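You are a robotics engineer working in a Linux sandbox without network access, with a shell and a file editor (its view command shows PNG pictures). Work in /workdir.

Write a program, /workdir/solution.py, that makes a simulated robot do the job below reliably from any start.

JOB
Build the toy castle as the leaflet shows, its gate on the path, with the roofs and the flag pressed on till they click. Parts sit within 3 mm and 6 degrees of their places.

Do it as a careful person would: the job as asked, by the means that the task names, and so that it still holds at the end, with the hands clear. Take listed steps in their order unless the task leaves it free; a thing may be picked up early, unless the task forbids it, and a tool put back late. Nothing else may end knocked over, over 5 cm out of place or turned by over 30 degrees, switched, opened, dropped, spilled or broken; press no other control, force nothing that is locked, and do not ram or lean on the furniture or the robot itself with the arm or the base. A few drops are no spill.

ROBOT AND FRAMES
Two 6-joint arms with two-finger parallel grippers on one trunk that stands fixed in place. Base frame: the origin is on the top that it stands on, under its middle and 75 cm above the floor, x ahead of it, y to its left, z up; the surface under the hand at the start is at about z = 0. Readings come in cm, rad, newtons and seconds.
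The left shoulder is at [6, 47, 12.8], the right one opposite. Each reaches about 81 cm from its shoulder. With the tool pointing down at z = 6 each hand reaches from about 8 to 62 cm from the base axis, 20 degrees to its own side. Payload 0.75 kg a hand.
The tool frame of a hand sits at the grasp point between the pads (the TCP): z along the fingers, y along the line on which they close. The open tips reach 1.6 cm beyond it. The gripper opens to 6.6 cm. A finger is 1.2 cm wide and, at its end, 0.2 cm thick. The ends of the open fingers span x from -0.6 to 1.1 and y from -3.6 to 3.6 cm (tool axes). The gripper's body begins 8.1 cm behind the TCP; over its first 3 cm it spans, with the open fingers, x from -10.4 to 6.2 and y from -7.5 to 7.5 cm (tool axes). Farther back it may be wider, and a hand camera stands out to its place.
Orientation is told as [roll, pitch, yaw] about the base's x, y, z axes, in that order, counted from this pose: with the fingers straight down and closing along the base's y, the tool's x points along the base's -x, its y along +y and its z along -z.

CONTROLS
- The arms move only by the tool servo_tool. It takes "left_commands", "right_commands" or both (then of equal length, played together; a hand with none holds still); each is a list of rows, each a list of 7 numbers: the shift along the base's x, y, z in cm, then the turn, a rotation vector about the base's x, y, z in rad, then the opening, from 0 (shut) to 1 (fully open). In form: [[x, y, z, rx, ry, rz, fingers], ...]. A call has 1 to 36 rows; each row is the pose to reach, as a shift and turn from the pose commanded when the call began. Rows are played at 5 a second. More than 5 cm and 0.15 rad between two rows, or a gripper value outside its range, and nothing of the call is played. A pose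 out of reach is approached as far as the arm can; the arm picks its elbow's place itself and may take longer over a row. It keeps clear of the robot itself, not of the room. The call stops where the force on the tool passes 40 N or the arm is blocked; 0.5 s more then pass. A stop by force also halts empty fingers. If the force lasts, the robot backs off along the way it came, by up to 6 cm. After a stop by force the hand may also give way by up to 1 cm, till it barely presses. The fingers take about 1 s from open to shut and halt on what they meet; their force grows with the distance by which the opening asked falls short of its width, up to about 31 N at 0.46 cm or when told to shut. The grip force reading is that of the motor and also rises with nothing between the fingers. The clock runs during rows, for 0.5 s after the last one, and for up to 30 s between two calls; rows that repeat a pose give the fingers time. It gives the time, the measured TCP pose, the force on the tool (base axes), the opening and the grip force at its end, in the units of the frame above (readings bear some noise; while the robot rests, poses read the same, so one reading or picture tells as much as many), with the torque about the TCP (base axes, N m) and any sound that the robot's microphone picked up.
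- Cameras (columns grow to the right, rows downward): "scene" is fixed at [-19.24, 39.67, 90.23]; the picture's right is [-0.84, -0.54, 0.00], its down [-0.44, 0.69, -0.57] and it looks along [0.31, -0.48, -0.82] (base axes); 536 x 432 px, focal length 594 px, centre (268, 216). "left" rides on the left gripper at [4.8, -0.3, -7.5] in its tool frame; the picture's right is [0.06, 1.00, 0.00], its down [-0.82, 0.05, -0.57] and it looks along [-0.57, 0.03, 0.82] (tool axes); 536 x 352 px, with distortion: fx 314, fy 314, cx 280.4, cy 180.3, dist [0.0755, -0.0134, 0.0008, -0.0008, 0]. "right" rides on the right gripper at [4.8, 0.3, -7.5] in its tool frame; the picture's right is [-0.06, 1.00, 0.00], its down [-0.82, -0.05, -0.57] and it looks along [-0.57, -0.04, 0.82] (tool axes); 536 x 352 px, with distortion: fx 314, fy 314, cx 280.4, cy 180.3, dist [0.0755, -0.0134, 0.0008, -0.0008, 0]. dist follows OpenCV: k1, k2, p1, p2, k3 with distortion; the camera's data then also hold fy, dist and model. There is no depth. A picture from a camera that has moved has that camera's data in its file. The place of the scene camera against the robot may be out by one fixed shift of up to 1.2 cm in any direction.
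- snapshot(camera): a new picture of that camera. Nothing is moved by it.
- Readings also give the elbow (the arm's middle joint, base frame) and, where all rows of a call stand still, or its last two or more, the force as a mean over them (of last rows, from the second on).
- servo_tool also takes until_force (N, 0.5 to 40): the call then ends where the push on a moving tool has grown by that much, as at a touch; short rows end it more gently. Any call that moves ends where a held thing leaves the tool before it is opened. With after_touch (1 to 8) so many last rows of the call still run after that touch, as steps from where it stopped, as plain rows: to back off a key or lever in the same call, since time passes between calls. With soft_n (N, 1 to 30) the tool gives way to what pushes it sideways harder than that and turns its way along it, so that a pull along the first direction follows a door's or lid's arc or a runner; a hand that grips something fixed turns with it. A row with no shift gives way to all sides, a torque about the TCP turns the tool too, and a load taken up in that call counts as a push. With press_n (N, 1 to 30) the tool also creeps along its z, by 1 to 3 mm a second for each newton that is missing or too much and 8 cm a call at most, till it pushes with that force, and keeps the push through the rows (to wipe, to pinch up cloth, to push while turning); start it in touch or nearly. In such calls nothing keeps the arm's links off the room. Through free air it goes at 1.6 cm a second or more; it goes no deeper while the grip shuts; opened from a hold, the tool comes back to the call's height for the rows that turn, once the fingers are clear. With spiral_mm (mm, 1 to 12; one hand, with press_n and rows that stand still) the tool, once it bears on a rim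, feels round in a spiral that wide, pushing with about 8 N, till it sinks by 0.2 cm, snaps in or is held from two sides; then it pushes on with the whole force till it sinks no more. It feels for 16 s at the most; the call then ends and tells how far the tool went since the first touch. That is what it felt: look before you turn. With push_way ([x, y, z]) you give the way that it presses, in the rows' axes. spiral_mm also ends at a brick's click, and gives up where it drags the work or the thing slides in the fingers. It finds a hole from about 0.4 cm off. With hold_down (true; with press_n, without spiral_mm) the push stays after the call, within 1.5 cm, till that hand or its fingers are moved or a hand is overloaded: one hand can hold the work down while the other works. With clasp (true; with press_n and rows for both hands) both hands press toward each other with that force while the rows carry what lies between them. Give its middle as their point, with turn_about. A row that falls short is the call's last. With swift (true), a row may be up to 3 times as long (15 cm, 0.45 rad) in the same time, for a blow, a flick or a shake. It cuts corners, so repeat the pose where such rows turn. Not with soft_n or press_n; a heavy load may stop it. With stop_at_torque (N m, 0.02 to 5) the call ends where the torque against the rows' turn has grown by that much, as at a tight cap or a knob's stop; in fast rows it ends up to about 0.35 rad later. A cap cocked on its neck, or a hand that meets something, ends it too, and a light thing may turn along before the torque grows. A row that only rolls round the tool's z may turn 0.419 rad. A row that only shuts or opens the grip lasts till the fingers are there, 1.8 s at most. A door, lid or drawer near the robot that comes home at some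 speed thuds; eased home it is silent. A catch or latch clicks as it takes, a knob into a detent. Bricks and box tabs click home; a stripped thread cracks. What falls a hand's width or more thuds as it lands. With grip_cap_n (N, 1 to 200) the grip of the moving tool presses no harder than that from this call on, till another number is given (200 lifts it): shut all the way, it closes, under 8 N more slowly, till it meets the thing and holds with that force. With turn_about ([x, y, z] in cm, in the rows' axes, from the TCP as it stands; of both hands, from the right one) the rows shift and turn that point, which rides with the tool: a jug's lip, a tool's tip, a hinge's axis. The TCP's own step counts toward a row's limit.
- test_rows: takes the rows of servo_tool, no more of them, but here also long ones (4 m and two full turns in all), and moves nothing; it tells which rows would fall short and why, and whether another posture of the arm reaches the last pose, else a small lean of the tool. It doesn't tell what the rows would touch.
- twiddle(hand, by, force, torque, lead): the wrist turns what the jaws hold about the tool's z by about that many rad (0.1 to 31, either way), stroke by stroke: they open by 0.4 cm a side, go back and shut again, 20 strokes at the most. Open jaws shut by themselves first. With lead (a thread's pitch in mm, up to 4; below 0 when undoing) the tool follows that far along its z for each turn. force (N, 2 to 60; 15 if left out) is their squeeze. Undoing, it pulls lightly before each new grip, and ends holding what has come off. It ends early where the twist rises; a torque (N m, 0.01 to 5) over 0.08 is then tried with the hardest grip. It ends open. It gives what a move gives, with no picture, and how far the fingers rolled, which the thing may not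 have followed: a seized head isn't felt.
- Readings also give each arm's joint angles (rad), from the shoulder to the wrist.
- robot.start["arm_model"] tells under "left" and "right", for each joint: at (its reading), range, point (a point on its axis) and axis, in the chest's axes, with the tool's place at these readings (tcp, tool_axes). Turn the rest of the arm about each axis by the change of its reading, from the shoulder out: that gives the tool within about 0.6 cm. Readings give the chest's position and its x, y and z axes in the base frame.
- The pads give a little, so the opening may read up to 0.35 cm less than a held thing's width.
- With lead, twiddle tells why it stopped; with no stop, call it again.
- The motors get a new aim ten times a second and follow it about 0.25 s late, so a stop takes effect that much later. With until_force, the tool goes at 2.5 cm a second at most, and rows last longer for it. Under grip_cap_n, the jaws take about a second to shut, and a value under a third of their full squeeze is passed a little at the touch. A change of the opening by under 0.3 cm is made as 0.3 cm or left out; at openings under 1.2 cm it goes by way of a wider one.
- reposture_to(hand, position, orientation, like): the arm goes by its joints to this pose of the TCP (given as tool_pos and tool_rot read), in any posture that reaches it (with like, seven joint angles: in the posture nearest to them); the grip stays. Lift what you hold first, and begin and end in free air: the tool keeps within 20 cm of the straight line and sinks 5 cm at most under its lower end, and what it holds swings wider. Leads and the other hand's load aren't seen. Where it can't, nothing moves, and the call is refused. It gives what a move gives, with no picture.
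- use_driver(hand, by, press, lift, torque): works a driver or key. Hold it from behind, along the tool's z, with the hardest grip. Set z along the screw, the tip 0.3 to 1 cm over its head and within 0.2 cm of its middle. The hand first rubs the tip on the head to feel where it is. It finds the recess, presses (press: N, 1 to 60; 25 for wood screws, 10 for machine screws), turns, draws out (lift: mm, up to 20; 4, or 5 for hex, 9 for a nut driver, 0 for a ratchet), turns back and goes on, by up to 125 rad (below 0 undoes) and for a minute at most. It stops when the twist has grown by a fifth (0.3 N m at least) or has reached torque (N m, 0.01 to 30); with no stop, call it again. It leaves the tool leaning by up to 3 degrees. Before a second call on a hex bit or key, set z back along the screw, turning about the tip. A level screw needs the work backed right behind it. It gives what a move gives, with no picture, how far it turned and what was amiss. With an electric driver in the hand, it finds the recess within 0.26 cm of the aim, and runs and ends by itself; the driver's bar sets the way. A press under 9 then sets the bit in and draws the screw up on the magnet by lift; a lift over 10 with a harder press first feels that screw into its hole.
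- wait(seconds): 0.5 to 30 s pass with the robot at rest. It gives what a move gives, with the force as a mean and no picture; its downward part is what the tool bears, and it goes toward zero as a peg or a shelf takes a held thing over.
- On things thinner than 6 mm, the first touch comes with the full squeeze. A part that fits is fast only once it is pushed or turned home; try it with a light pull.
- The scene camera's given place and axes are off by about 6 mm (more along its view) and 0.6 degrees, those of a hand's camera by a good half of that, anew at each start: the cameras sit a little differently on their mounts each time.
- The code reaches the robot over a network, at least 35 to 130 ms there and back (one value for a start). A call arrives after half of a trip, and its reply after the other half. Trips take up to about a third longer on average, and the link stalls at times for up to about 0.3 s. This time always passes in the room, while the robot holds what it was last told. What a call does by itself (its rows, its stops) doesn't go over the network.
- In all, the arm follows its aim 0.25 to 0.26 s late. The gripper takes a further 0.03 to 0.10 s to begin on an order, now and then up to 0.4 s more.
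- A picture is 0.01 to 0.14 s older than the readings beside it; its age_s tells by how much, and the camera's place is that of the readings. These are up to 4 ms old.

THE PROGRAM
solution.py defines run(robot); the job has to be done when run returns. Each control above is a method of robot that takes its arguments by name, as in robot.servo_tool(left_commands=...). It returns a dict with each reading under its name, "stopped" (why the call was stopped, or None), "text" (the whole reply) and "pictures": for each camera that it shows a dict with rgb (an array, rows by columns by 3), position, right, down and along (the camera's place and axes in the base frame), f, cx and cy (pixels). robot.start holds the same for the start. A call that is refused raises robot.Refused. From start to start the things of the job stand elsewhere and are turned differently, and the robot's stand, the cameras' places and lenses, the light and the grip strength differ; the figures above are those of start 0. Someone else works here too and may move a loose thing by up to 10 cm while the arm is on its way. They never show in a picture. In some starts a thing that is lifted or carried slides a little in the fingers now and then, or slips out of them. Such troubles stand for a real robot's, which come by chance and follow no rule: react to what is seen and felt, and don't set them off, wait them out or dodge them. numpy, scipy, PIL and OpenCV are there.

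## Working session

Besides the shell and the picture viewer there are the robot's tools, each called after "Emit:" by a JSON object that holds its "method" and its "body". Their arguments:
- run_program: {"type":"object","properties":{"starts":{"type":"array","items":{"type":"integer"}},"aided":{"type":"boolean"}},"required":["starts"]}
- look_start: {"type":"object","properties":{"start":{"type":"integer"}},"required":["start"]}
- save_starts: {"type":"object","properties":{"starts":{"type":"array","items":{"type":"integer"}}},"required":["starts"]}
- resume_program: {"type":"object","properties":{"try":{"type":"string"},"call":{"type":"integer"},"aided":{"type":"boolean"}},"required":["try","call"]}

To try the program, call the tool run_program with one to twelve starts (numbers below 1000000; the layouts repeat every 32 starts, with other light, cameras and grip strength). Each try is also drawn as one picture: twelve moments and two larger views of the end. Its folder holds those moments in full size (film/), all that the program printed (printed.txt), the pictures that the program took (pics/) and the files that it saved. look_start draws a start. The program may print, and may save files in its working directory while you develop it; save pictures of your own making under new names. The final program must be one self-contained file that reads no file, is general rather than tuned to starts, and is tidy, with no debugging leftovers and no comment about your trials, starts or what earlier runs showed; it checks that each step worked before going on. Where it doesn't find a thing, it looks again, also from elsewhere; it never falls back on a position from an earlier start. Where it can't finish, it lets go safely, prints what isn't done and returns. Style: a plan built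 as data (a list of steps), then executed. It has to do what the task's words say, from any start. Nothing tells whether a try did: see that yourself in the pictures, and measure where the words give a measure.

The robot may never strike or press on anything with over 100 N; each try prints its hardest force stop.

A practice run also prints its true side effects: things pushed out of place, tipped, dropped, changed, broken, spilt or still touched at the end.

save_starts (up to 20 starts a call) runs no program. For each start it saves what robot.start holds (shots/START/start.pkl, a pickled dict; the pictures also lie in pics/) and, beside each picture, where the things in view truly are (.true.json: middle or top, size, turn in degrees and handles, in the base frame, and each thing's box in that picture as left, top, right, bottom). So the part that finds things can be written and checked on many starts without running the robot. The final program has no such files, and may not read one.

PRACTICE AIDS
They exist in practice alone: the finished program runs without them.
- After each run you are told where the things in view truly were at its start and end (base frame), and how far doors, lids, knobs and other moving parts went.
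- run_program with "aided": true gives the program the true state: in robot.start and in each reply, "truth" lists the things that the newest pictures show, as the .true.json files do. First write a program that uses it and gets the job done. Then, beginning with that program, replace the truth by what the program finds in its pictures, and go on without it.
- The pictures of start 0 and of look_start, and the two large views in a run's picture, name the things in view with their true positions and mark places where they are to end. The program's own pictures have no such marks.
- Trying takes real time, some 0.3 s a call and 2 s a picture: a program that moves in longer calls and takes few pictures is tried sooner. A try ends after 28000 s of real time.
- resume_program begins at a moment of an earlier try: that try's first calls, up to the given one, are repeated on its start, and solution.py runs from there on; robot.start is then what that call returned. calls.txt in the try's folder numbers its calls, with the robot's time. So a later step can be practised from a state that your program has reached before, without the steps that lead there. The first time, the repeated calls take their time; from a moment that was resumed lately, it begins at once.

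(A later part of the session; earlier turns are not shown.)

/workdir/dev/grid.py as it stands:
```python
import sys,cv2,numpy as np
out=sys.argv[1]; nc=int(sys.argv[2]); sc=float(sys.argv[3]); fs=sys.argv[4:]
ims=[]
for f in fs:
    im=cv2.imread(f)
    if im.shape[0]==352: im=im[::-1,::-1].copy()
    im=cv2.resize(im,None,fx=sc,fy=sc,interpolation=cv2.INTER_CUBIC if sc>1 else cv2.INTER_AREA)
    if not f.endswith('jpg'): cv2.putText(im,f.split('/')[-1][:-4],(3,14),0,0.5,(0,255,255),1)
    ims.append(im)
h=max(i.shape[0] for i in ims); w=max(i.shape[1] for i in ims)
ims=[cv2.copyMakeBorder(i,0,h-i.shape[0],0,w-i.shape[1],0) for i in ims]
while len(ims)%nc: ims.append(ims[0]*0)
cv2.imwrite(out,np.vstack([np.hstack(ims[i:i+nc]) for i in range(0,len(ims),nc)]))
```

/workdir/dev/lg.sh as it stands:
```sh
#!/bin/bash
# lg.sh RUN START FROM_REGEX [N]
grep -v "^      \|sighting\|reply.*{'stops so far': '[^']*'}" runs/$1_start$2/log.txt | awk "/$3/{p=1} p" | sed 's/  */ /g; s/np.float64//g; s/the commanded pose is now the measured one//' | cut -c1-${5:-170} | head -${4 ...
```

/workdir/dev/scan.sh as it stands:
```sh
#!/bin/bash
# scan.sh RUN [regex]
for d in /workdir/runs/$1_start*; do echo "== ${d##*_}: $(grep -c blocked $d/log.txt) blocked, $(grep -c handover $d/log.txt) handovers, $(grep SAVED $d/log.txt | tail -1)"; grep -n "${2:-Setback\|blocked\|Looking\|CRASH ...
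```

Emit:
{"method": "run_program", "body": {"starts": [236,237,238,239,240,241,242,243,244,245,246,247]}}

```text
start 236: the program ran to its end; ended at 2337 s after 2052 calls; force stops 0; side effects: none; picture: runs/042_start236/film.png
truly, at the start (base frame, cm): castle base middle [31.2, -6.0, 0.7], turned -103.0 degrees; short tower middle [9.5, 3.1, 3.9], turned 150.0 degrees; short tower middle [29.1, 33.1, 3.9], turned 177.0 degrees; tall tower middle [18.9, 30.7, 5.2], turned 78.0 degrees; castle wall middle [27.8, -29.7, 3.6], turned -94.0 degrees; castle wall middle [32.8, -30.0, 3.6], turned -94.0 degrees; gate wall middle [48.7, -43.1, 2.9], turned -92.0 degrees; portcullis middle [36.0, -40.7, 4.6], turned -94.0 degrees; tower roof middle [22.7, 12.6, 2.5], turned 176.0 degrees; tower roof middle [38.6, 15.7, 2.5], turned -146.0 degrees; tower roof middle [12.0, 20.3, 2.5], turned -92.0 degrees; toy flag middle [11.7, -34.8, 0.4], turned -51.0 degrees; slotted board middle [32.6, -33.9, 1.2], turned -94.0 degrees; leaflet middle [56.7, -13.0, 13.3], turned -95.0 degrees
truly, at the end (base frame, cm): castle base middle [31.7, -6.5, 0.7], turned -103.0 degrees; short tower middle [24.8, -11.5, 4.4], turned 47.0 degrees; short tower middle [27.6, 1.1, 4.4], turned -71.0 degrees; tall tower middle [37.2, -7.7, 5.7], turned 168.0 degrees; castle wall middle [32.4, -3.3, 4.0], turned -43.0 degrees; castle wall middle [30.9, -9.6, 4.0], turned 17.0 degrees; gate wall middle [26.3, -5.3, 4.2], turned 77.0 degrees; portcullis middle [26.3, -5.2, 5.0], turned 77.0 degrees; tower roof middle [27.6, 1.1, 10.2], turned 109.0 degrees; tower roof middle [24.8, -11.5, 10.2], turned -133.0 degrees; tower roof middle [37.2, -7.7, 12.8],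 turned -12.0 degrees; toy flag middle [36.1, -7.5, 17.2], turned 168.0 degrees; slotted board middle [34.0, -32.3, 1.2], turned -100.0 degrees

start 237: the program ran to its end; ended at 1070 s after 855 calls; force stops 0; side effects: none; picture: runs/042_start237/film.png
truly, at the start (base frame, cm): castle base middle [27.5, 7.6, 0.7], turned 9.0 degrees; short tower middle [31.1, 29.0, 3.9], turned -39.0 degrees; tall tower middle [47.2, 23.0, 5.2], turned -43.0 degrees; castle wall middle [26.3, -14.1, 3.6], turned -91.0 degrees; castle wall middle [31.2, -14.2, 3.6], turned -91.0 degrees; gate wall middle [42.3, -24.5, 0.9], turned 71.0 degrees; portcullis middle [34.9, -24.7, 4.6], turned -91.0 degrees; tower roof middle [44.8, 48.2, 2.5], turned 175.0 degrees; tower roof middle [42.4, 34.5, 2.5], turned -10.0 degrees; tower roof middle [35.8, 45.7, 2.5], turned -169.0 degrees; toy flag middle [4.2, -13.2, 0.4], turned -140.0 degrees; leaflet middle [55.2, -5.2, 13.3], turned -89.0 degrees; slotted board middle [31.2, -18.1, 1.2], turned -91.0 degrees
truly, at the end (base frame, cm): castle base middle [27.9, 7.2, 0.7], turned 8.0 degrees; short tower middle [22.2, 0.7, 4.4], turned 38.0 degrees; short tower middle [35.1, 2.5, 4.4], turned 158.0 degrees; tall tower middle [27.1, 12.8, 5.7], turned -83.0 degrees; castle wall middle [24.6, 6.8, 4.0], turned -111.0 degrees; castle wall middle [31.0, 7.6, 4.0], turned -52.0 degrees; gate wall middle [28.6, 1.6, 4.2], turned -172.0 degrees; portcullis middle [28.7, 1.6, 5.0], turned -172.0 degrees; tower roof middle [35.1, 2.5, 10.2], turned -21.0 degrees; tower roof middle [22.2, 0.7, 10.2], turned 158.0 degrees; tower roof middle [27.1, 12.8, 12.8], turned 97.0 degrees; toy flag middle [27.2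, 11.6, 17.2], turned -81.0 degrees; slotted board middle [30.8, -18.2, 1.2], turned -91.0 degrees

start 238: the program ran to its end; ended at 1062 s after 806 calls; force stops 0; side effects: none; picture: runs/042_start238/film.png
truly, at the start (base frame, cm): castle base middle [25.2, 0.0, 0.7], turned -107.0 degrees; short tower middle [28.1, 27.1, 3.9], turned -87.0 degrees; short tower middle [39.8, 43.4, 3.9], turned 46.0 degrees; tall tower middle [53.3, 34.2, 5.2], turned 141.0 degrees; castle wall middle [23.6, -30.3, 3.6], turned -58.0 degrees; castle wall middle [27.8, -27.7, 3.6], turned -58.0 degrees; portcullis middle [36.6, -34.4, 4.6], turned -58.0 degrees; tower roof middle [54.2, 22.8, 2.5], turned 47.0 degrees; tower roof middle [37.5, 29.9, 2.5], turned 13.0 degrees; tower roof middle [23.3, 35.3, 2.5], turned -113.0 degrees; toy flag middle [35.1, -20.4, 0.8], turned 93.0 degrees; leaflet middle [56.0, -14.3, 13.3], turned -83.0 degrees; slotted board middle [29.9, -31.0, 1.2], turned -58.0 degrees
truly, at the end (base frame, cm): castle base middle [25.4, -0.2, 0.7], turned -108.0 degrees; short tower middle [22.1, 7.7, 4.4], turned -78.0 degrees; short tower middle [18.1, -4.6, 4.4], turned 42.0 degrees; tall tower middle [30.8, -1.9, 5.7], turned 162.0 degrees; castle wall middle [26.5, 2.9, 4.0], turned -48.0 degrees; castle wall middle [24.4, -3.3, 4.0], turned 12.0 degrees; gate wall middle [20.2, 1.6, 4.2], turned -108.0 degrees; portcullis middle [20.2, 1.6, 5.0], turned -108.0 degrees; tower roof middle [18.1, -4.6, 10.2], turned -139.0 degrees; tower roof middle [22.1, 7.7, 10.2], turned -78.0 degrees; tower roof middle [30.8, -1.9, 12.8], turned -78.0 degrees; toy flag middle [29.7, -1.6, 17.2], turned 162.0 degrees;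 slotted board middle [29.5, -31.3, 1.2], turned -58.0 degrees

start 239: the program ran to its end; ended at 1033 s after 760 calls; force stops 0; side effects: none; picture: runs/042_start239/film.png
truly, at the start (base frame, cm): castle base middle [25.2, -0.9, 0.7], turned -19.0 degrees; short tower middle [36.7, 17.4, 3.9], turned 54.0 degrees; short tower middle [21.9, 17.8, 3.9], turned 32.0 degrees; tall tower middle [46.0, 30.4, 5.2], turned -54.0 degrees; castle wall middle [22.9, -21.4, 3.6], turned -111.0 degrees; castle wall middle [27.6, -23.2, 3.6], turned -111.0 degrees; gate wall middle [46.3, -33.5, 2.9], turned 138.0 degrees; portcullis middle [27.5, -34.3, 4.6], turned -111.0 degrees; tower roof middle [28.7, 53.1, 2.5], turned -170.0 degrees; tower roof middle [6.2, 19.5, 2.5], turned 63.0 degrees; tower roof middle [54.4, 29.8, 2.5], turned 70.0 degrees; slotted board middle [26.2, -26.8, 1.2], turned -111.0 degrees; leaflet middle [52.5, -4.7, 13.3], turned -94.0 degrees
truly, at the end (base frame, cm): castle base middle [25.2, -0.9, 0.7], turned -19.0 degrees; short tower middle [29.5, -8.4, 4.4], turned 131.0 degrees; short tower middle [17.2, -4.1, 4.4], turned 11.0 degrees; tall tower middle [27.1, 4.4, 5.7], turned -108.0 degrees; castle wall middle [22.1, 0.1, 4.0], turned -139.0 degrees; castle wall middle [28.3, -2.0, 4.0], turned 101.0 degrees; gate wall middle [23.4, -6.3, 4.2], turned 161.0 degrees; portcullis middle [23.3, -6.3, 5.0], turned 161.0 degrees; tower roof middle [29.5, -8.4, 10.2], turned 131.0 degrees; tower roof middle [17.2, -4.1, 10.2], turned 131.0 degrees; tower roof middle [27.1, 4.4, 12.8], turned -48.0 degrees; toy flag middle [26.7, 3.3, 17.2], turned -109.0 degrees; slotted board middle [26.0, -26.9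, 1.2], turned -112.0 degrees

start 240: the program ran to its end; ended at 1162 s after 922 calls; force stops 0; side effects: none; picture: runs/042_start240/film.png
truly, at the start (base frame, cm): castle base middle [27.2, 2.3, 0.7], turned -95.0 degrees; short tower middle [36.1, 21.3, 3.9], turned -39.0 degrees; short tower middle [35.7, 45.5, 3.9], turned 45.0 degrees; tall tower middle [34.5, 31.9, 5.2], turned 151.0 degrees; castle wall middle [24.4, -17.9, 3.6], turned -89.0 degrees; castle wall middle [29.4, -17.9, 3.6], turned -89.0 degrees; gate wall middle [5.2, -10.0, 2.9], turned 85.0 degrees; portcullis middle [33.3, -28.2, 4.6], turned -89.0 degrees; tower roof middle [4.8, 24.8, 2.5], turned -137.0 degrees; tower roof middle [20.4, 28.3, 2.5], turned -105.0 degrees; tower roof middle [20.2, 47.0, 2.5], turned 50.0 degrees; slotted board middle [29.4, -21.8, 1.2], turned -89.0 degrees; leaflet middle [56.0, 9.3, 13.3], turned -89.0 degrees
truly, at the end (base frame, cm): castle base middle [27.2, 2.3, 0.7], turned -95.0 degrees; short tower middle [22.2, 9.2, 4.4], turned -65.0 degrees; short tower middle [21.1, -3.8, 4.4], turned 56.0 degrees; tall tower middle [32.9, 1.8, 5.7], turned 175.0 degrees; castle wall middle [26.9, -1.0, 4.0], turned 25.0 degrees; castle wall middle [27.5, 5.5, 4.0], turned 145.0 degrees; gate wall middle [21.6, 2.7, 4.2], turned 85.0 degrees; portcullis middle [21.5, 2.8, 5.0], turned 85.0 degrees; tower roof middle [21.1, -3.8, 10.2], turned -124.0 degrees; tower roof middle [22.2, 9.2, 10.2], turned 175.0 degrees; tower roof middle [32.9, 1.8, 12.8], turned -125.0 degrees; toy flag middle [31.7, 1.8, 17.2], turned 177.0 degrees; slotted board middle [28.7, -22.1, 1.2], turned -89.0 degrees

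start 241: the program ran to its end; ended at 1265 s after 970 calls; force stops 0; side effects: none; picture: runs/042_start241/film.png
truly, at the start (base frame, cm): castle base middle [25.7, -5.8, 0.7], turned -119.0 degrees; short tower middle [38.1, 35.1, 3.9], turned -62.0 degrees; short tower middle [28.9, 30.4, 3.9], turned 141.0 degrees; tall tower middle [35.2, 21.0, 5.2], turned 159.0 degrees; castle wall middle [25.3, -29.5, 3.6], turned -90.0 degrees; castle wall middle [30.3, -29.5, 3.6], turned -90.0 degrees; gate wall middle [15.4, -25.4, 2.9], turned -51.0 degrees; portcullis middle [34.2, -39.9, 4.6], turned -90.0 degrees; tower roof middle [7.6, 13.3, 2.5], turned -154.0 degrees; tower roof middle [21.2, 12.7, 2.5], turned -22.0 degrees; tower roof middle [35.5, 13.0, 2.5], turned 175.0 degrees; toy flag middle [48.7, -46.8, 0.4], turned -58.0 degrees; leaflet middle [55.8, -12.6, 13.3], turned -93.0 degrees; slotted board middle [30.3, -33.4, 1.2], turned -90.0 degrees
truly, at the end (base frame, cm): castle base middle [26.0, -7.1, 0.7], turned -117.0 degrees; short tower middle [24.0, 1.2, 4.4], turned -86.0 degrees; short tower middle [18.0, -10.4, 4.4], turned 33.0 degrees; tall tower middle [31.0, -9.7, 5.7], turned 153.0 degrees; castle wall middle [27.4, -4.2, 4.0], turned 122.0 degrees; castle wall middle [24.5, -10.0, 4.0], turned 3.0 degrees; gate wall middle [21.0, -4.6, 4.2], turned 62.0 degrees; portcullis middle [21.1, -4.6, 5.0], turned -117.0 degrees; tower roof middle [18.0, -10.4, 10.2], turned -147.0 degrees; tower roof middle [24.0, 1.2, 10.2], turned -86.0 degrees; tower roof middle [31.0, -9.7, 12.8], turned 93.0 degrees; toy flag middle [29.9, -9.2, 17.2], turned 152.0 degrees; slotted board middle [30.1, -33.5,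 1.2], turned -90.0 degrees

start 242: the program ran to its end; ended at 1182 s after 897 calls; force stops 0; side effects: none; picture: runs/042_start242/film.png
truly, at the start (base frame, cm): castle base middle [29.1, -2.4, 0.7], turned -50.0 degrees; short tower middle [29.4, 18.4, 3.9], turned -158.0 degrees; short tower middle [35.3, 31.0, 3.9], turned -148.0 degrees; tall tower middle [52.2, 39.4, 5.2], turned -12.0 degrees; castle wall middle [25.8, -32.9, 3.6], turned -86.0 degrees; castle wall middle [30.8, -32.6, 3.6], turned -86.0 degrees; gate wall middle [7.6, -27.9, 2.9], turned -29.0 degrees; portcullis middle [35.3, -42.7, 4.6], turned -86.0 degrees; tower roof middle [6.4, 14.4, 2.5], turned 22.0 degrees; tower roof middle [46.5, 17.3, 2.5], turned 154.0 degrees; tower roof middle [13.3, 24.9, 2.5], turned -19.0 degrees; toy flag middle [24.0, -20.1, 0.4], turned 46.0 degrees; leaflet middle [57.5, -18.0, 13.3], turned -83.0 degrees; slotted board middle [31.0, -36.5, 1.2], turned -86.0 degrees
truly, at the end (base frame, cm): castle base middle [29.4, -2.4, 0.7], turned -50.0 degrees; short tower middle [20.9, -1.0, 4.4], turned -19.0 degrees; short tower middle [29.3, -11.0, 4.4], turned 100.0 degrees; tall tower middle [33.7, 1.3, 5.7], turned -140.0 degrees; castle wall middle [27.3, 0.1, 4.0], turned -170.0 degrees; castle wall middle [31.5, -4.8, 4.0], turned 70.0 degrees; gate wall middle [25.1, -6.0, 4.2], turned -50.0 degrees; portcullis middle [25.1, -6.0, 5.0], turned -50.0 degrees; tower roof middle [20.9, -1.0, 10.2], turned 41.0 degrees; tower roof middle [29.3, -11.0, 10.2], turned 40.0 degrees; tower roof middle [33.7, 1.3, 12.8], turned 160.0 degrees; toy flag middle [32.8, 0.5, 17.2], turned -140.0 degrees; slotted board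 middle [30.6, -36.6, 1.2], turned -87.0 degrees

start 243: the program ran to its end; ended at 1411 s after 1088 calls; force stops 0; side effects: none; picture: runs/042_start243/film.png
truly, at the start (base frame, cm): castle base middle [31.5, -4.8, 0.7], turned -71.0 degrees; short tower middle [10.4, 14.2, 3.9], turned 172.0 degrees; short tower middle [9.9, 29.2, 3.9], turned -90.0 degrees; tall tower middle [32.0, 28.8, 5.2], turned 130.0 degrees; castle wall middle [16.0, -30.3, 3.6], turned -67.0 degrees; castle wall middle [20.6, -28.4, 3.6], turned -67.0 degrees; gate wall middle [36.0, -35.6, 0.9], turned -94.0 degrees; portcullis middle [28.2, -36.5, 4.6], turned -67.0 degrees; tower roof middle [26.9, 15.1, 2.5], turned -117.0 degrees; tower roof middle [41.5, 31.8, 2.5], turned 100.0 degrees; tower roof middle [39.9, 17.6, 2.5], turned -51.0 degrees; toy flag middle [26.1, -39.7, 1.3], turned 88.0 degrees; leaflet middle [59.8, -9.5, 13.3], turned -86.0 degrees; slotted board middle [22.1, -32.0, 1.2], turned -67.0 degrees
truly, at the end (base frame, cm): castle base middle [31.8, -4.8, 0.7], turned -71.0 degrees; short tower middle [24.3, -0.5, 4.4], turned -40.0 degrees; short tower middle [28.6, -12.9, 4.4], turned 79.0 degrees; tall tower middle [37.1, -3.0, 5.7], turned -161.0 degrees; castle wall middle [30.7, -1.7, 4.0], turned 169.0 degrees; castle wall middle [32.8, -8.0, 4.0], turned -131.0 degrees; gate wall middle [26.5, -6.7, 4.2], turned 109.0 degrees; portcullis middle [26.5, -6.6, 5.0], turned -71.0 degrees; tower roof middle [24.3, -0.5, 10.2], turned -160.0 degrees; tower roof middle [28.6, -12.9, 10.2], turned 79.0 degrees; tower roof middle [37.1, -3.0, 12.8], turned -161.0 degrees; toy flag middle [36.0, -3.3, 17.2], turned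 -162.0 degrees; slotted board middle [21.7, -31.5, 1.2], turned -67.0 degrees

start 244: the program ran to its end; ended at 1131 s after 864 calls; force stops 0; side effects: none; picture: runs/042_start244/film.png
truly, at the start (base frame, cm): castle base middle [25.4, 8.1, 0.7], turned -73.0 degrees; short tower middle [43.0, 43.7, 3.9], turned 147.0 degrees; short tower middle [27.2, 40.6, 3.9], turned -130.0 degrees; tall tower middle [19.4, 42.5, 5.2], turned -100.0 degrees; castle wall middle [31.5, -24.3, 3.6], turned -72.0 degrees; gate wall middle [14.6, -14.7, 2.9], turned -94.0 degrees; tower roof middle [28.4, 30.0, 2.5], turned -66.0 degrees; tower roof middle [42.7, 28.9, 2.5], turned 29.0 degrees; tower roof middle [4.3, 14.7, 2.5], turned -31.0 degrees; toy flag middle [32.9, -10.1, 0.4], turned -75.0 degrees; slotted board middle [32.7, -28.1, 1.2], turned -72.0 degrees
truly, at the end (base frame, cm): castle base middle [25.6, 7.9, 0.7], turned -73.0 degrees; short tower middle [18.3, 12.5, 4.4], turned -42.0 degrees; short tower middle [22.2, 0.0, 4.4], turned 76.0 degrees; tall tower middle [31.0, 9.6, 5.7], turned -163.0 degrees; castle wall middle [26.6, 4.8, 4.0], turned -132.0 degrees; castle wall middle [24.6, 11.1, 4.0], turned 167.0 degrees; gate wall middle [20.3, 6.4, 4.2], turned -73.0 degrees; portcullis middle [20.3, 6.4, 5.0], turned -73.0 degrees; tower roof middle [18.3, 12.5, 10.2], turned -102.0 degrees; tower roof middle [22.2, 0.0, 10.2], turned -164.0 degrees; tower roof middle [31.0, 9.6, 12.8], turned -103.0 degrees; toy flag middle [29.9, 9.2, 17.2], turned -162.0 degrees; slotted board middle [32.4, -28.2, 1.2], turned -72.0 degrees

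start 245: the program ran to its end; ended at 1126 s after 904 calls; force stops 0; side effects: none; picture: runs/042_start245/film.png
truly, at the start (base frame, cm): castle base middle [23.5, -2.1, 0.7], turned 130.0 degrees; short tower middle [16.2, 22.8, 3.9], turned -5.0 degrees; short tower middle [45.1, 35.1, 3.9], turned -60.0 degrees; tall tower middle [28.4, 18.1, 5.2], turned -14.0 degrees; gate wall middle [53.0, -26.8, 2.9], turned 154.0 degrees; portcullis middle [29.3, -37.6, 4.6], turned -102.0 degrees; tower roof middle [37.2, 21.3, 2.5], turned -164.0 degrees; tower roof middle [6.6, 27.8, 2.5], turned 89.0 degrees; tower roof middle [31.5, 31.2, 2.5], turned 73.0 degrees; toy flag middle [41.3, -16.3, 0.4], turned 117.0 degrees; slotted board middle [26.9, -30.4, 1.2], turned -102.0 degrees; leaflet middle [59.3, 3.9, 13.3], turned -97.0 degrees
truly, at the end (base frame, cm): castle base middle [23.4, -3.0, 0.7], turned 130.0 degrees; short tower middle [31.9, -4.4, 4.4], turned 160.0 degrees; short tower middle [23.5, 5.6, 4.4], turned -81.0 degrees; tall tower middle [19.1, -6.6, 5.7], turned 40.0 degrees; castle wall middle [25.4, -5.5, 4.0], turned -170.0 degrees; castle wall middle [21.3, -0.5, 4.0], turned -110.0 degrees; gate wall middle [27.7, 0.6, 4.2], turned -50.0 degrees; portcullis middle [27.8, 0.6, 5.0], turned 130.0 degrees; tower roof middle [31.9, -4.4, 10.2], turned -140.0 degrees; tower roof middle [23.5, 5.6, 10.2], turned 159.0 degrees; tower roof middle [19.1, -6.6, 12.8], turned 161.0 degrees; toy flag middle [20.0, -5.9, 17.2], turned 40.0 degrees; slotted board middle [26.8, -30.4, 1.2], turned -102.0 degrees

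start 246: the program ran to its end; ended at 1162 s after 951 calls; force stops 0; side effects: none; picture: runs/042_start246/film.png
truly, at the start (base frame, cm): castle base middle [20.8, -1.8, 0.7], turned -100.0 degrees; short tower middle [39.6, 25.6, 3.9], turned 54.0 degrees; short tower middle [50.0, 28.4, 3.9], turned 134.0 degrees; tall tower middle [31.0, 24.2, 5.2], turned -14.0 degrees; castle wall middle [21.7, -29.1, 3.6], turned -84.0 degrees; castle wall middle [26.7, -28.6, 3.6], turned -84.0 degrees; gate wall middle [8.1, -33.2, 2.9], turned 137.0 degrees; portcullis middle [31.6, -38.6, 4.6], turned -84.0 degrees; tower roof middle [7.9, 14.7, 2.5], turned 103.0 degrees; tower roof middle [16.9, 20.8, 2.5], turned -45.0 degrees; toy flag middle [24.6, -17.2, 0.4], turned -47.0 degrees; leaflet middle [51.1, -8.7, 13.3], turned -92.0 degrees; slotted board middle [27.1, -32.5, 1.2], turned -84.0 degrees
truly, at the end (base frame, cm): castle base middle [21.0, -1.9, 0.7], turned -99.0 degrees; short tower middle [16.5, 5.3, 4.4], turned -68.0 degrees; short tower middle [14.5, -7.6, 4.4], turned 51.0 degrees; tall tower middle [26.6, -2.8, 5.7], turned 170.0 degrees; castle wall middle [21.5, 1.3, 4.0], turned 142.0 degrees; castle wall middle [20.5, -5.1, 4.0], turned 22.0 degrees; gate wall middle [15.5, -1.2, 4.2], turned -99.0 degrees; portcullis middle [15.5, -1.1, 5.0], turned -99.0 degrees; tower roof middle [14.5, -7.6, 10.2], turned -129.0 degrees; tower roof middle [16.5, 5.3, 10.2], turned 112.0 degrees; tower roof middle [26.6, -2.8, 12.8], turned -10.0 degrees; toy flag middle [25.4, -2.6, 17.2], turned 172.0 degrees; slotted board middle [26.8, -32.6, 1.2], turned -84.0 degrees

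start 247: the program ran to its end; ended at 1073 s after 862 calls; force stops 0; side effects: none; picture: runs/042_start247/film.png
truly, at the start (base frame, cm): castle base middle [26.3, -0.6, 0.7], turned -25.0 degrees; short tower middle [33.1, 28.3, 3.9], turned -135.0 degrees; short tower middle [44.7, 17.1, 3.9], turned 95.0 degrees; tall tower middle [47.8, 25.6, 5.2], turned 126.0 degrees; castle wall middle [26.0, -31.9, 3.6], turned -94.0 degrees; castle wall middle [30.9, -32.2, 3.6], turned -94.0 degrees; gate wall middle [45.8, -41.5, 2.9], turned -85.0 degrees; portcullis middle [34.1, -42.9, 4.6], turned -94.0 degrees; tower roof middle [28.9, 19.0, 2.5], turned -51.0 degrees; tower roof middle [25.6, 45.8, 2.5], turned -147.0 degrees; tower roof middle [19.2, 28.7, 2.5], turned -60.0 degrees; toy flag middle [10.4, -17.7, 0.4], turned -174.0 degrees; leaflet middle [60.3, -5.2, 13.3], turned -95.0 degrees; slotted board middle [30.7, -36.1, 1.2], turned -94.0 degrees
truly, at the end (base frame, cm): castle base middle [26.3, -0.6, 0.7], turned -25.0 degrees; short tower middle [29.8, -8.5, 4.4], turned 125.0 degrees; short tower middle [18.0, -3.0, 4.4], turned 5.0 degrees; tall tower middle [28.7, 4.5, 5.7], turned -116.0 degrees; castle wall middle [23.4, 0.8, 4.0], turned -145.0 degrees; castle wall middle [29.2, -2.0, 4.0], turned 95.0 degrees; gate wall middle [24.0, -5.8, 4.2], turned 155.0 degrees; portcullis middle [24.0, -5.9, 5.0], turned 155.0 degrees; tower roof middle [18.0, -3.0, 10.2], turned 5.0 degrees; tower roof middle [29.8, -8.5, 10.2], turned -55.0 degrees; tower roof middle [28.7, 4.5, 12.8], turned -116.0 degrees; toy flag middle [28.2, 3.4, 17.2], turned -115.0 degrees; slotted board middle [30.3, -36.2, 1.2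], turned -94.0 degrees
```

```bash
cd /workdir; dev/scan.sh 042 'Setback\|Looking\|CRASH\|Not done\|clearing\|put down\|nudge\|turned otherwise\|making' | cut -c1-110; grep -h "roll sigma" runs/042*/log.txt | awk '{printf "%.2f ",$3}'
```

```text
== start236: 41 blocked, 2 handovers, SAVED 15 t 2311.3 cpu 225 things 14
15:Looking from elsewhere: no free way for the right arm
626:Setback: the portcullis does not go in
768:Setback: the portcullis does not go in
1058:Setback: the portcullis does not go in
1192:Setback: the portcullis does not go in
1193: put down [ 21.9 -18.42 0.16 55.56 4.62 11.48]
== start237: 1 blocked, 2 handovers, SAVED 11 t 1048.6 cpu 88 things 14
== start238: 1 blocked, 1 handovers, SAVED 11 t 1033.9 cpu 84 things 14
== start239: 0 blocked, 1 handovers, SAVED 11 t 1010.6 cpu 82 things 14
== start240: 4 blocked, 1 handovers, SAVED 11 t 1134.7 cpu 117 things 14
== start241: 2 blocked, 0 handovers, SAVED 12 t 1239.2 cpu 111 things 14
414:Setback: the portcullis does not sit right
== start242: 4 blocked, 0 handovers, SAVED 11 t 1157.9 cpu 93 things 14
== start243: 5 blocked, 1 handovers, SAVED 12 t 1386.4 cpu 122 things 14
745:Setback: the flag does not sit right
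== start244: 0 blocked, 1 handovers, SAVED 12 t 1102.9 cpu 101 things 14
34:===== clearing red roof left 1.8542713910282806 7.270544812946955
51: put down [40.5 0.5 0. 0. 0. 81.19]
259: put down [ 28.5 -5.5 0. -0. 0. -154.44]
269:Setback: the left wall has to be gripped anew
== start245: 2 blocked, 1 handovers, SAVED 11 t 1105.5 cpu 99 things 14
== start246: 2 blocked, 3 handovers, SAVED 12 t 1138.3 cpu 99 things 14
387:Setback: the right arm cannot make way
== start247: 1 blocked, 1 handovers, SAVED 11 t 1046.5 cpu 87 things 14
0.25 0.67 0.35 0.30 0.78 0.83 0.17 0.17 0.26 0.42 0.43 0.49 0.27 0.48 0.34 0.25 
```

```bash
cd /workdir && dev/lg.sh 042 236 'portcullis|watch|blocked|sunk|gripped| put' 400 130 | awk '/portcullis pick/{f=1} f' | head -120 | cut -c1-110
```

```text
===== portcullis pick right 1.5 [ -0.25 0. 7.6 180. 0. 0. ]
 [69] t774 spot 0.59 0.63 [ 0.03 0.09 0.04 -0.11 -0.29 -7.76]
 [70] t777 spot 0.4 0.43 [-0.04 -0.25 -0.06 -1.68 0.14 -0.86]
 gripped 0.31 0.3 [-0.02 -0.05 -0. -0.06 -0.06 0.61] 31.3
 put 1.5 0.0
 [71] t812 watch [0.62 0.81 0.9 ] [-0.24 -0.27 0.29 -0.56 -0.2 0.57]
 blocked at 5.87
 [74] t840 watch [0.65 0.84 0.88] [ 0.55 0.04 0.02 -0.15 -1.7 -0.34]
 [77] t859 watch [0.61 0.85 0.85] [-0.03 -0.27 -0.08 0.17 0.2 4.01]
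 blocked at 5.1
 [80] t872 watch [0.7 0.84 0.91] [-0.17 0.39 0.09 0.33 0.57 -4.51]
 blocked at 5.88
 [83] t896 watch [0.69 0.85 0.92] [ 0.18 -0.04 -0.31 -0.42 -0.91 0.56]
 [86] t918 watch [0.58 0.8 0.81] [ 0.02 -0.3 0.18 -0.03 -0.92 2.68]
 blocked at 4.92
 [89] t928 watch [0.69 0.83 0.89] [-0.08 0.36 0.16 0.3 0.58 -3.12]
 [92] t946 watch [0.64 0.81 0.89] [-0.19 -0.24 -0.05 -0.48 0.43 3.18]
 blocked at 5.08
 [95] t954 watch [0.71 0.83 0.89] [ 0.34 0.28 0.09 0.14 -1.06 -2.68]
 blocked at 5.97
 [98] t972 watch [0.72 0.84 0.86] [-0.14 0.01 -0.07 0.19 0.43 0.04]
 blocked at 5.89
Setback: the portcullis does not go in
 stand base 0.89 [ 0.09 -0.17 0.02 -0.06 -0.01 0.06]
 stand board 0.71 [-2.2 1.39 -0.19 -0.39 0.32 -3.4 ]
SAVED 7 t 998.7 cpu 91 things 14
 put 2.8 1.2
 [101] t1013 watch [0.75 0.81 0.89] [ 0.15 -0.23 0.01 -0.2 0.03 0.27]
 blocked at 5.85
 [104] t1043 watch [0.65 0.81 0.91] [-0.04 0.09 -0. 0.45 0.49 -0.09]
 blocked at 5.86
 [107] t1060 watch [0.7 0.8 0.86] [-0.01 0. -0.06 -0.04 0.06 -0.13]
 [110] t1086 watch [0.58 0.78 0.78] [-0.29 -0.13 0.19 -0.25 -0.06 3.51]
 blocked at 5.09
 [113] t1097 watch [0.66 0.83 0.87] [ 0.23 0.07 0. 0.05 -0.28 -3.67]
 [116] t1118 watch [0.62 0.82 0.85] [-0.05 -0.29 -0.16 -0.14 -0.19 2.6 ]
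 blocked at 4.98
 [119] t1128 watch [0.73 0.81 0.87] [ 0.05 0.3 -0.17 0.11 0.12 -2.89]
 blocked at 5.7
 [122] t1148 watch [0.69 0.86 0.92] [0.12 0. 0.22 0.29 0.08 0.04]
 blocked at 5.88
 [125] t1173 watch [0.65 0.84 0.89] [-0.15 0.03 -0.01 0.01 0.27 -0.39]
 blocked at 5.86
Setback: the portcullis does not go in
 stand base 0.86 [-0.18 0.01 -0.02 0.04 0.05 0.3 ]
 stand board 0.79 [-0.35 0.36 -0.03 -0.03 0.03 -2.26]
SAVED 8 t 1199.8 cpu 115 things 14
 put 2.8 1.2
 [128] t1215 watch [0.76 0.87 0.91] [ 0.03 -0.06 0.05 -0.3 -0.94 0.79]
 blocked at 5.98
 [131] t1241 watch [0.74 0.82 0.86] [ 0.01 0. -0.06 0.13 0.7 -0.27]
 [134] t1267 watch [0.6 0.81 0.86] [ 0.12 -0.15 1.12 -0.27 -0.91 -0.18]
 blocked at 5.75
 [137] t1278 watch [0.73 0.82 0.87] [-0.12 0.2 -0.49 0.22 0.03 -0.01]
 put 3.2 1.2
 [140] t1289 watch [0.76 0.83 0.93] [-0.08 -0.04 -0.65 -0.22 0.26 0.4 ]
 put 2.8 1.2
 [143] t1301 watch [0.68 0.82 0.89] [-0.07 0.1 0.02 0.39 0.72 -0.73]
 blocked at 5.89
 [146] t1326 watch [0.62 0.85 0.93] [ 0.21 0.01 -0.01 0.38 -1.6 0.96]
 [149] t1351 watch [0.65 0.81 0.89] [-0.16 -0.29 -0.04 -0.44 1.38 3.41]
 blocked at 4.8
 [152] t1361 watch [0.62 0.82 0.82] [ 0.17 0.32 -0.2 0.25 -1.09 -3.33]
 blocked at 5.8
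 [155] t1385 watch [0.62 0.83 0.85] [ 0.21 0.02 0.12 0.04 -0.78 0.02]
 blocked at 5.91
 [158] t1406 watch [0.71 0.83 0.88] [-0.03 -0.07 -0.48 -0.21 0.71 -0.13]
 [161] t1424 watch [0.72 0.82 0.89] [-0.06 -0.16 0.4 -0.34 0.11 0.01]
 blocked at 5.46
 [164] t1431 watch [0.75 0.85 0.93] [ 0.12 0.23 -0.58 0.57 -1.11 0.46]
 put 0.0 0.0
 [167] t1444 watch [0.73 0.86 0.93] [-0.09 -0. -0.04 -0.2 0.02 -0.23]
 blocked at 5.91
 [170] t1469 watch [0.69 0.82 0.9 ] [ 0.29 -0.04 -0.15 -0.11 -0.14 0.17]
 blocked at 5.73
 [173] t1496 watch [0.7 0.82 0.89] [ 0.13 -0.01 0.1 -0.2 -0.53 -0.46]
 blocked at 5.83
 [176] t1517 watch [0.71 0.84 0.9 ] [-0.02 0.01 0.03 0.27 -0.39 0.32]
 blocked at 5.85
 [179] t1544 watch [0.72 0.84 0.91] [ 0.02 -0.04 0.37 -0.38 0.02 0.04]
 blocked at 6.22
 [182] t1563 watch [0.66 0.83 0.92] [ 0.23 0.06 -0.27 0.47 -1.17 -0. ]
 blocked at 5.95
 [185] t1584 watch [0.67 0.83 0.93] [-0.22 0.07 -0.23 0.15 1.18 -1.27]
 [188] t1605 watch [0.74 0.8 0.91] [ 0.08 -0.19 0.07 -0.84 -1.47 3.01]
 blocked at 5.15
Setback: the portcullis does not go in
 stand base 0.72 [-0.06 -0.1 -0.04 0.11 0.02 0.06]
 stand board 0.68 [ 0.26 0.01 -0.04 0. 0.05 -0.37]
SAVED 9 t 1624.2 cpu 169 things 14
 put 0.0 0.0
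 [191] t1637 watch [0.73 0.81 0.89] [-0.12 0.06 0.03 0.69 0.54 -1.81]
 blocked at 5.83
 [194] t1660 watch [0.6 0.8 0.91] [ 0.36 -0. 0.09 0.06 -1.23 -0.23]
 blocked at 5.96
 [197] t1687 watch [0.64 0.81 0.91] [-0.06 0.02 -0.02 0.04 0.08 0.79]
 blocked at 5.89
 [200] t1710 watch [0.69 0.86 0.92] [ 0.32 -0.06 -0.26 -0.46 -0.98 -0.61]
 [203] t1734 watch [0.63 0.84 0.86] [-0.1 -0.22 1.48 -0.24 0.5 -0.12]
 blocked at 5.8
 [206] t1742 watch [0.67 0.82 0.86] [-0.03 0.27 -1.21 0.32 -0.3 -0.19]
 blocked at 5.91
 [209] t1763 watch [0.78 0.82 0.91] [ 0.27 -0.07 -0. -0.19 -0.47 -0.08]
 blocked at 5.91
 [212] t1783 watch [0.72 0.83 0.92] [ 0.03 -0.01 -0. -0.1 -0.39 -0.18]
 blocked at 5.89
Setback: the portcullis does not go in
 put down [ 21.9 -18.42 0.16 55.56 4.62 11.48]
 stand base 0.85 [ 0.08 -0.18 0.06 -0.15 0.16 0.31]
 stand board 0.88 [0.31 0.06 0.01 0.03 0.03 0.07]
 note [ 38. -39.] 0.00 lead inf None None views 3
 note [ 23. -22.] 0.86 lead 23 portcullis [ 22.27 -17.97 0.11 89.32 9.3 9.3 ] views 3
SAVED 10 t 1846.4 cpu 192 things 14
===== portcullis pick right 8.4 [ 0. 1.55 2.25 69.28 -69.28 69.28]
 [215] t1854 spot 0.82 0.78 [-0.15 0.09 -0.11 0.31 -0.24 -0.06]
 [216] t1857 spot 0.9 0.85 [ 0.06 -0.07 -0.05 -1.54 -0.08 0.08]
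 gripped 3.28 3.4 [ 0.11 0.1 0.15 -0.55 0.22 0.31] 30.9
 handover 6.1 [ 0.5 0. 7.5 -0. -165. -0. ] [ 18.46 7.4 19.66 -41.21 -47.64 -151.59]
 [217] t1891 spot 0.75 0.67 [-0.09 0.22 0.02 0.69 -0.04 0.77]
 [218] t1894 spot 0.8 0.76 [ 0.31 -0.18 0.22 -0.56 -0.33 0.48]
```

```bash
cd /workdir && rm -f view/a.png; d=runs/042_start236; python3 dev/grid.py view/a.png 4 0.8 $d/im069.jpg $d/im070.jpg $d/im071.jpg $d/im072.jpg $d/im073.jpg $d/im077.jpg $d/im078.jpg $d/im079.jpg $d/im167.jpg $d/im168.jpg $d/im169.jpg $d/im212.jpg
```

```text
(no output)
```

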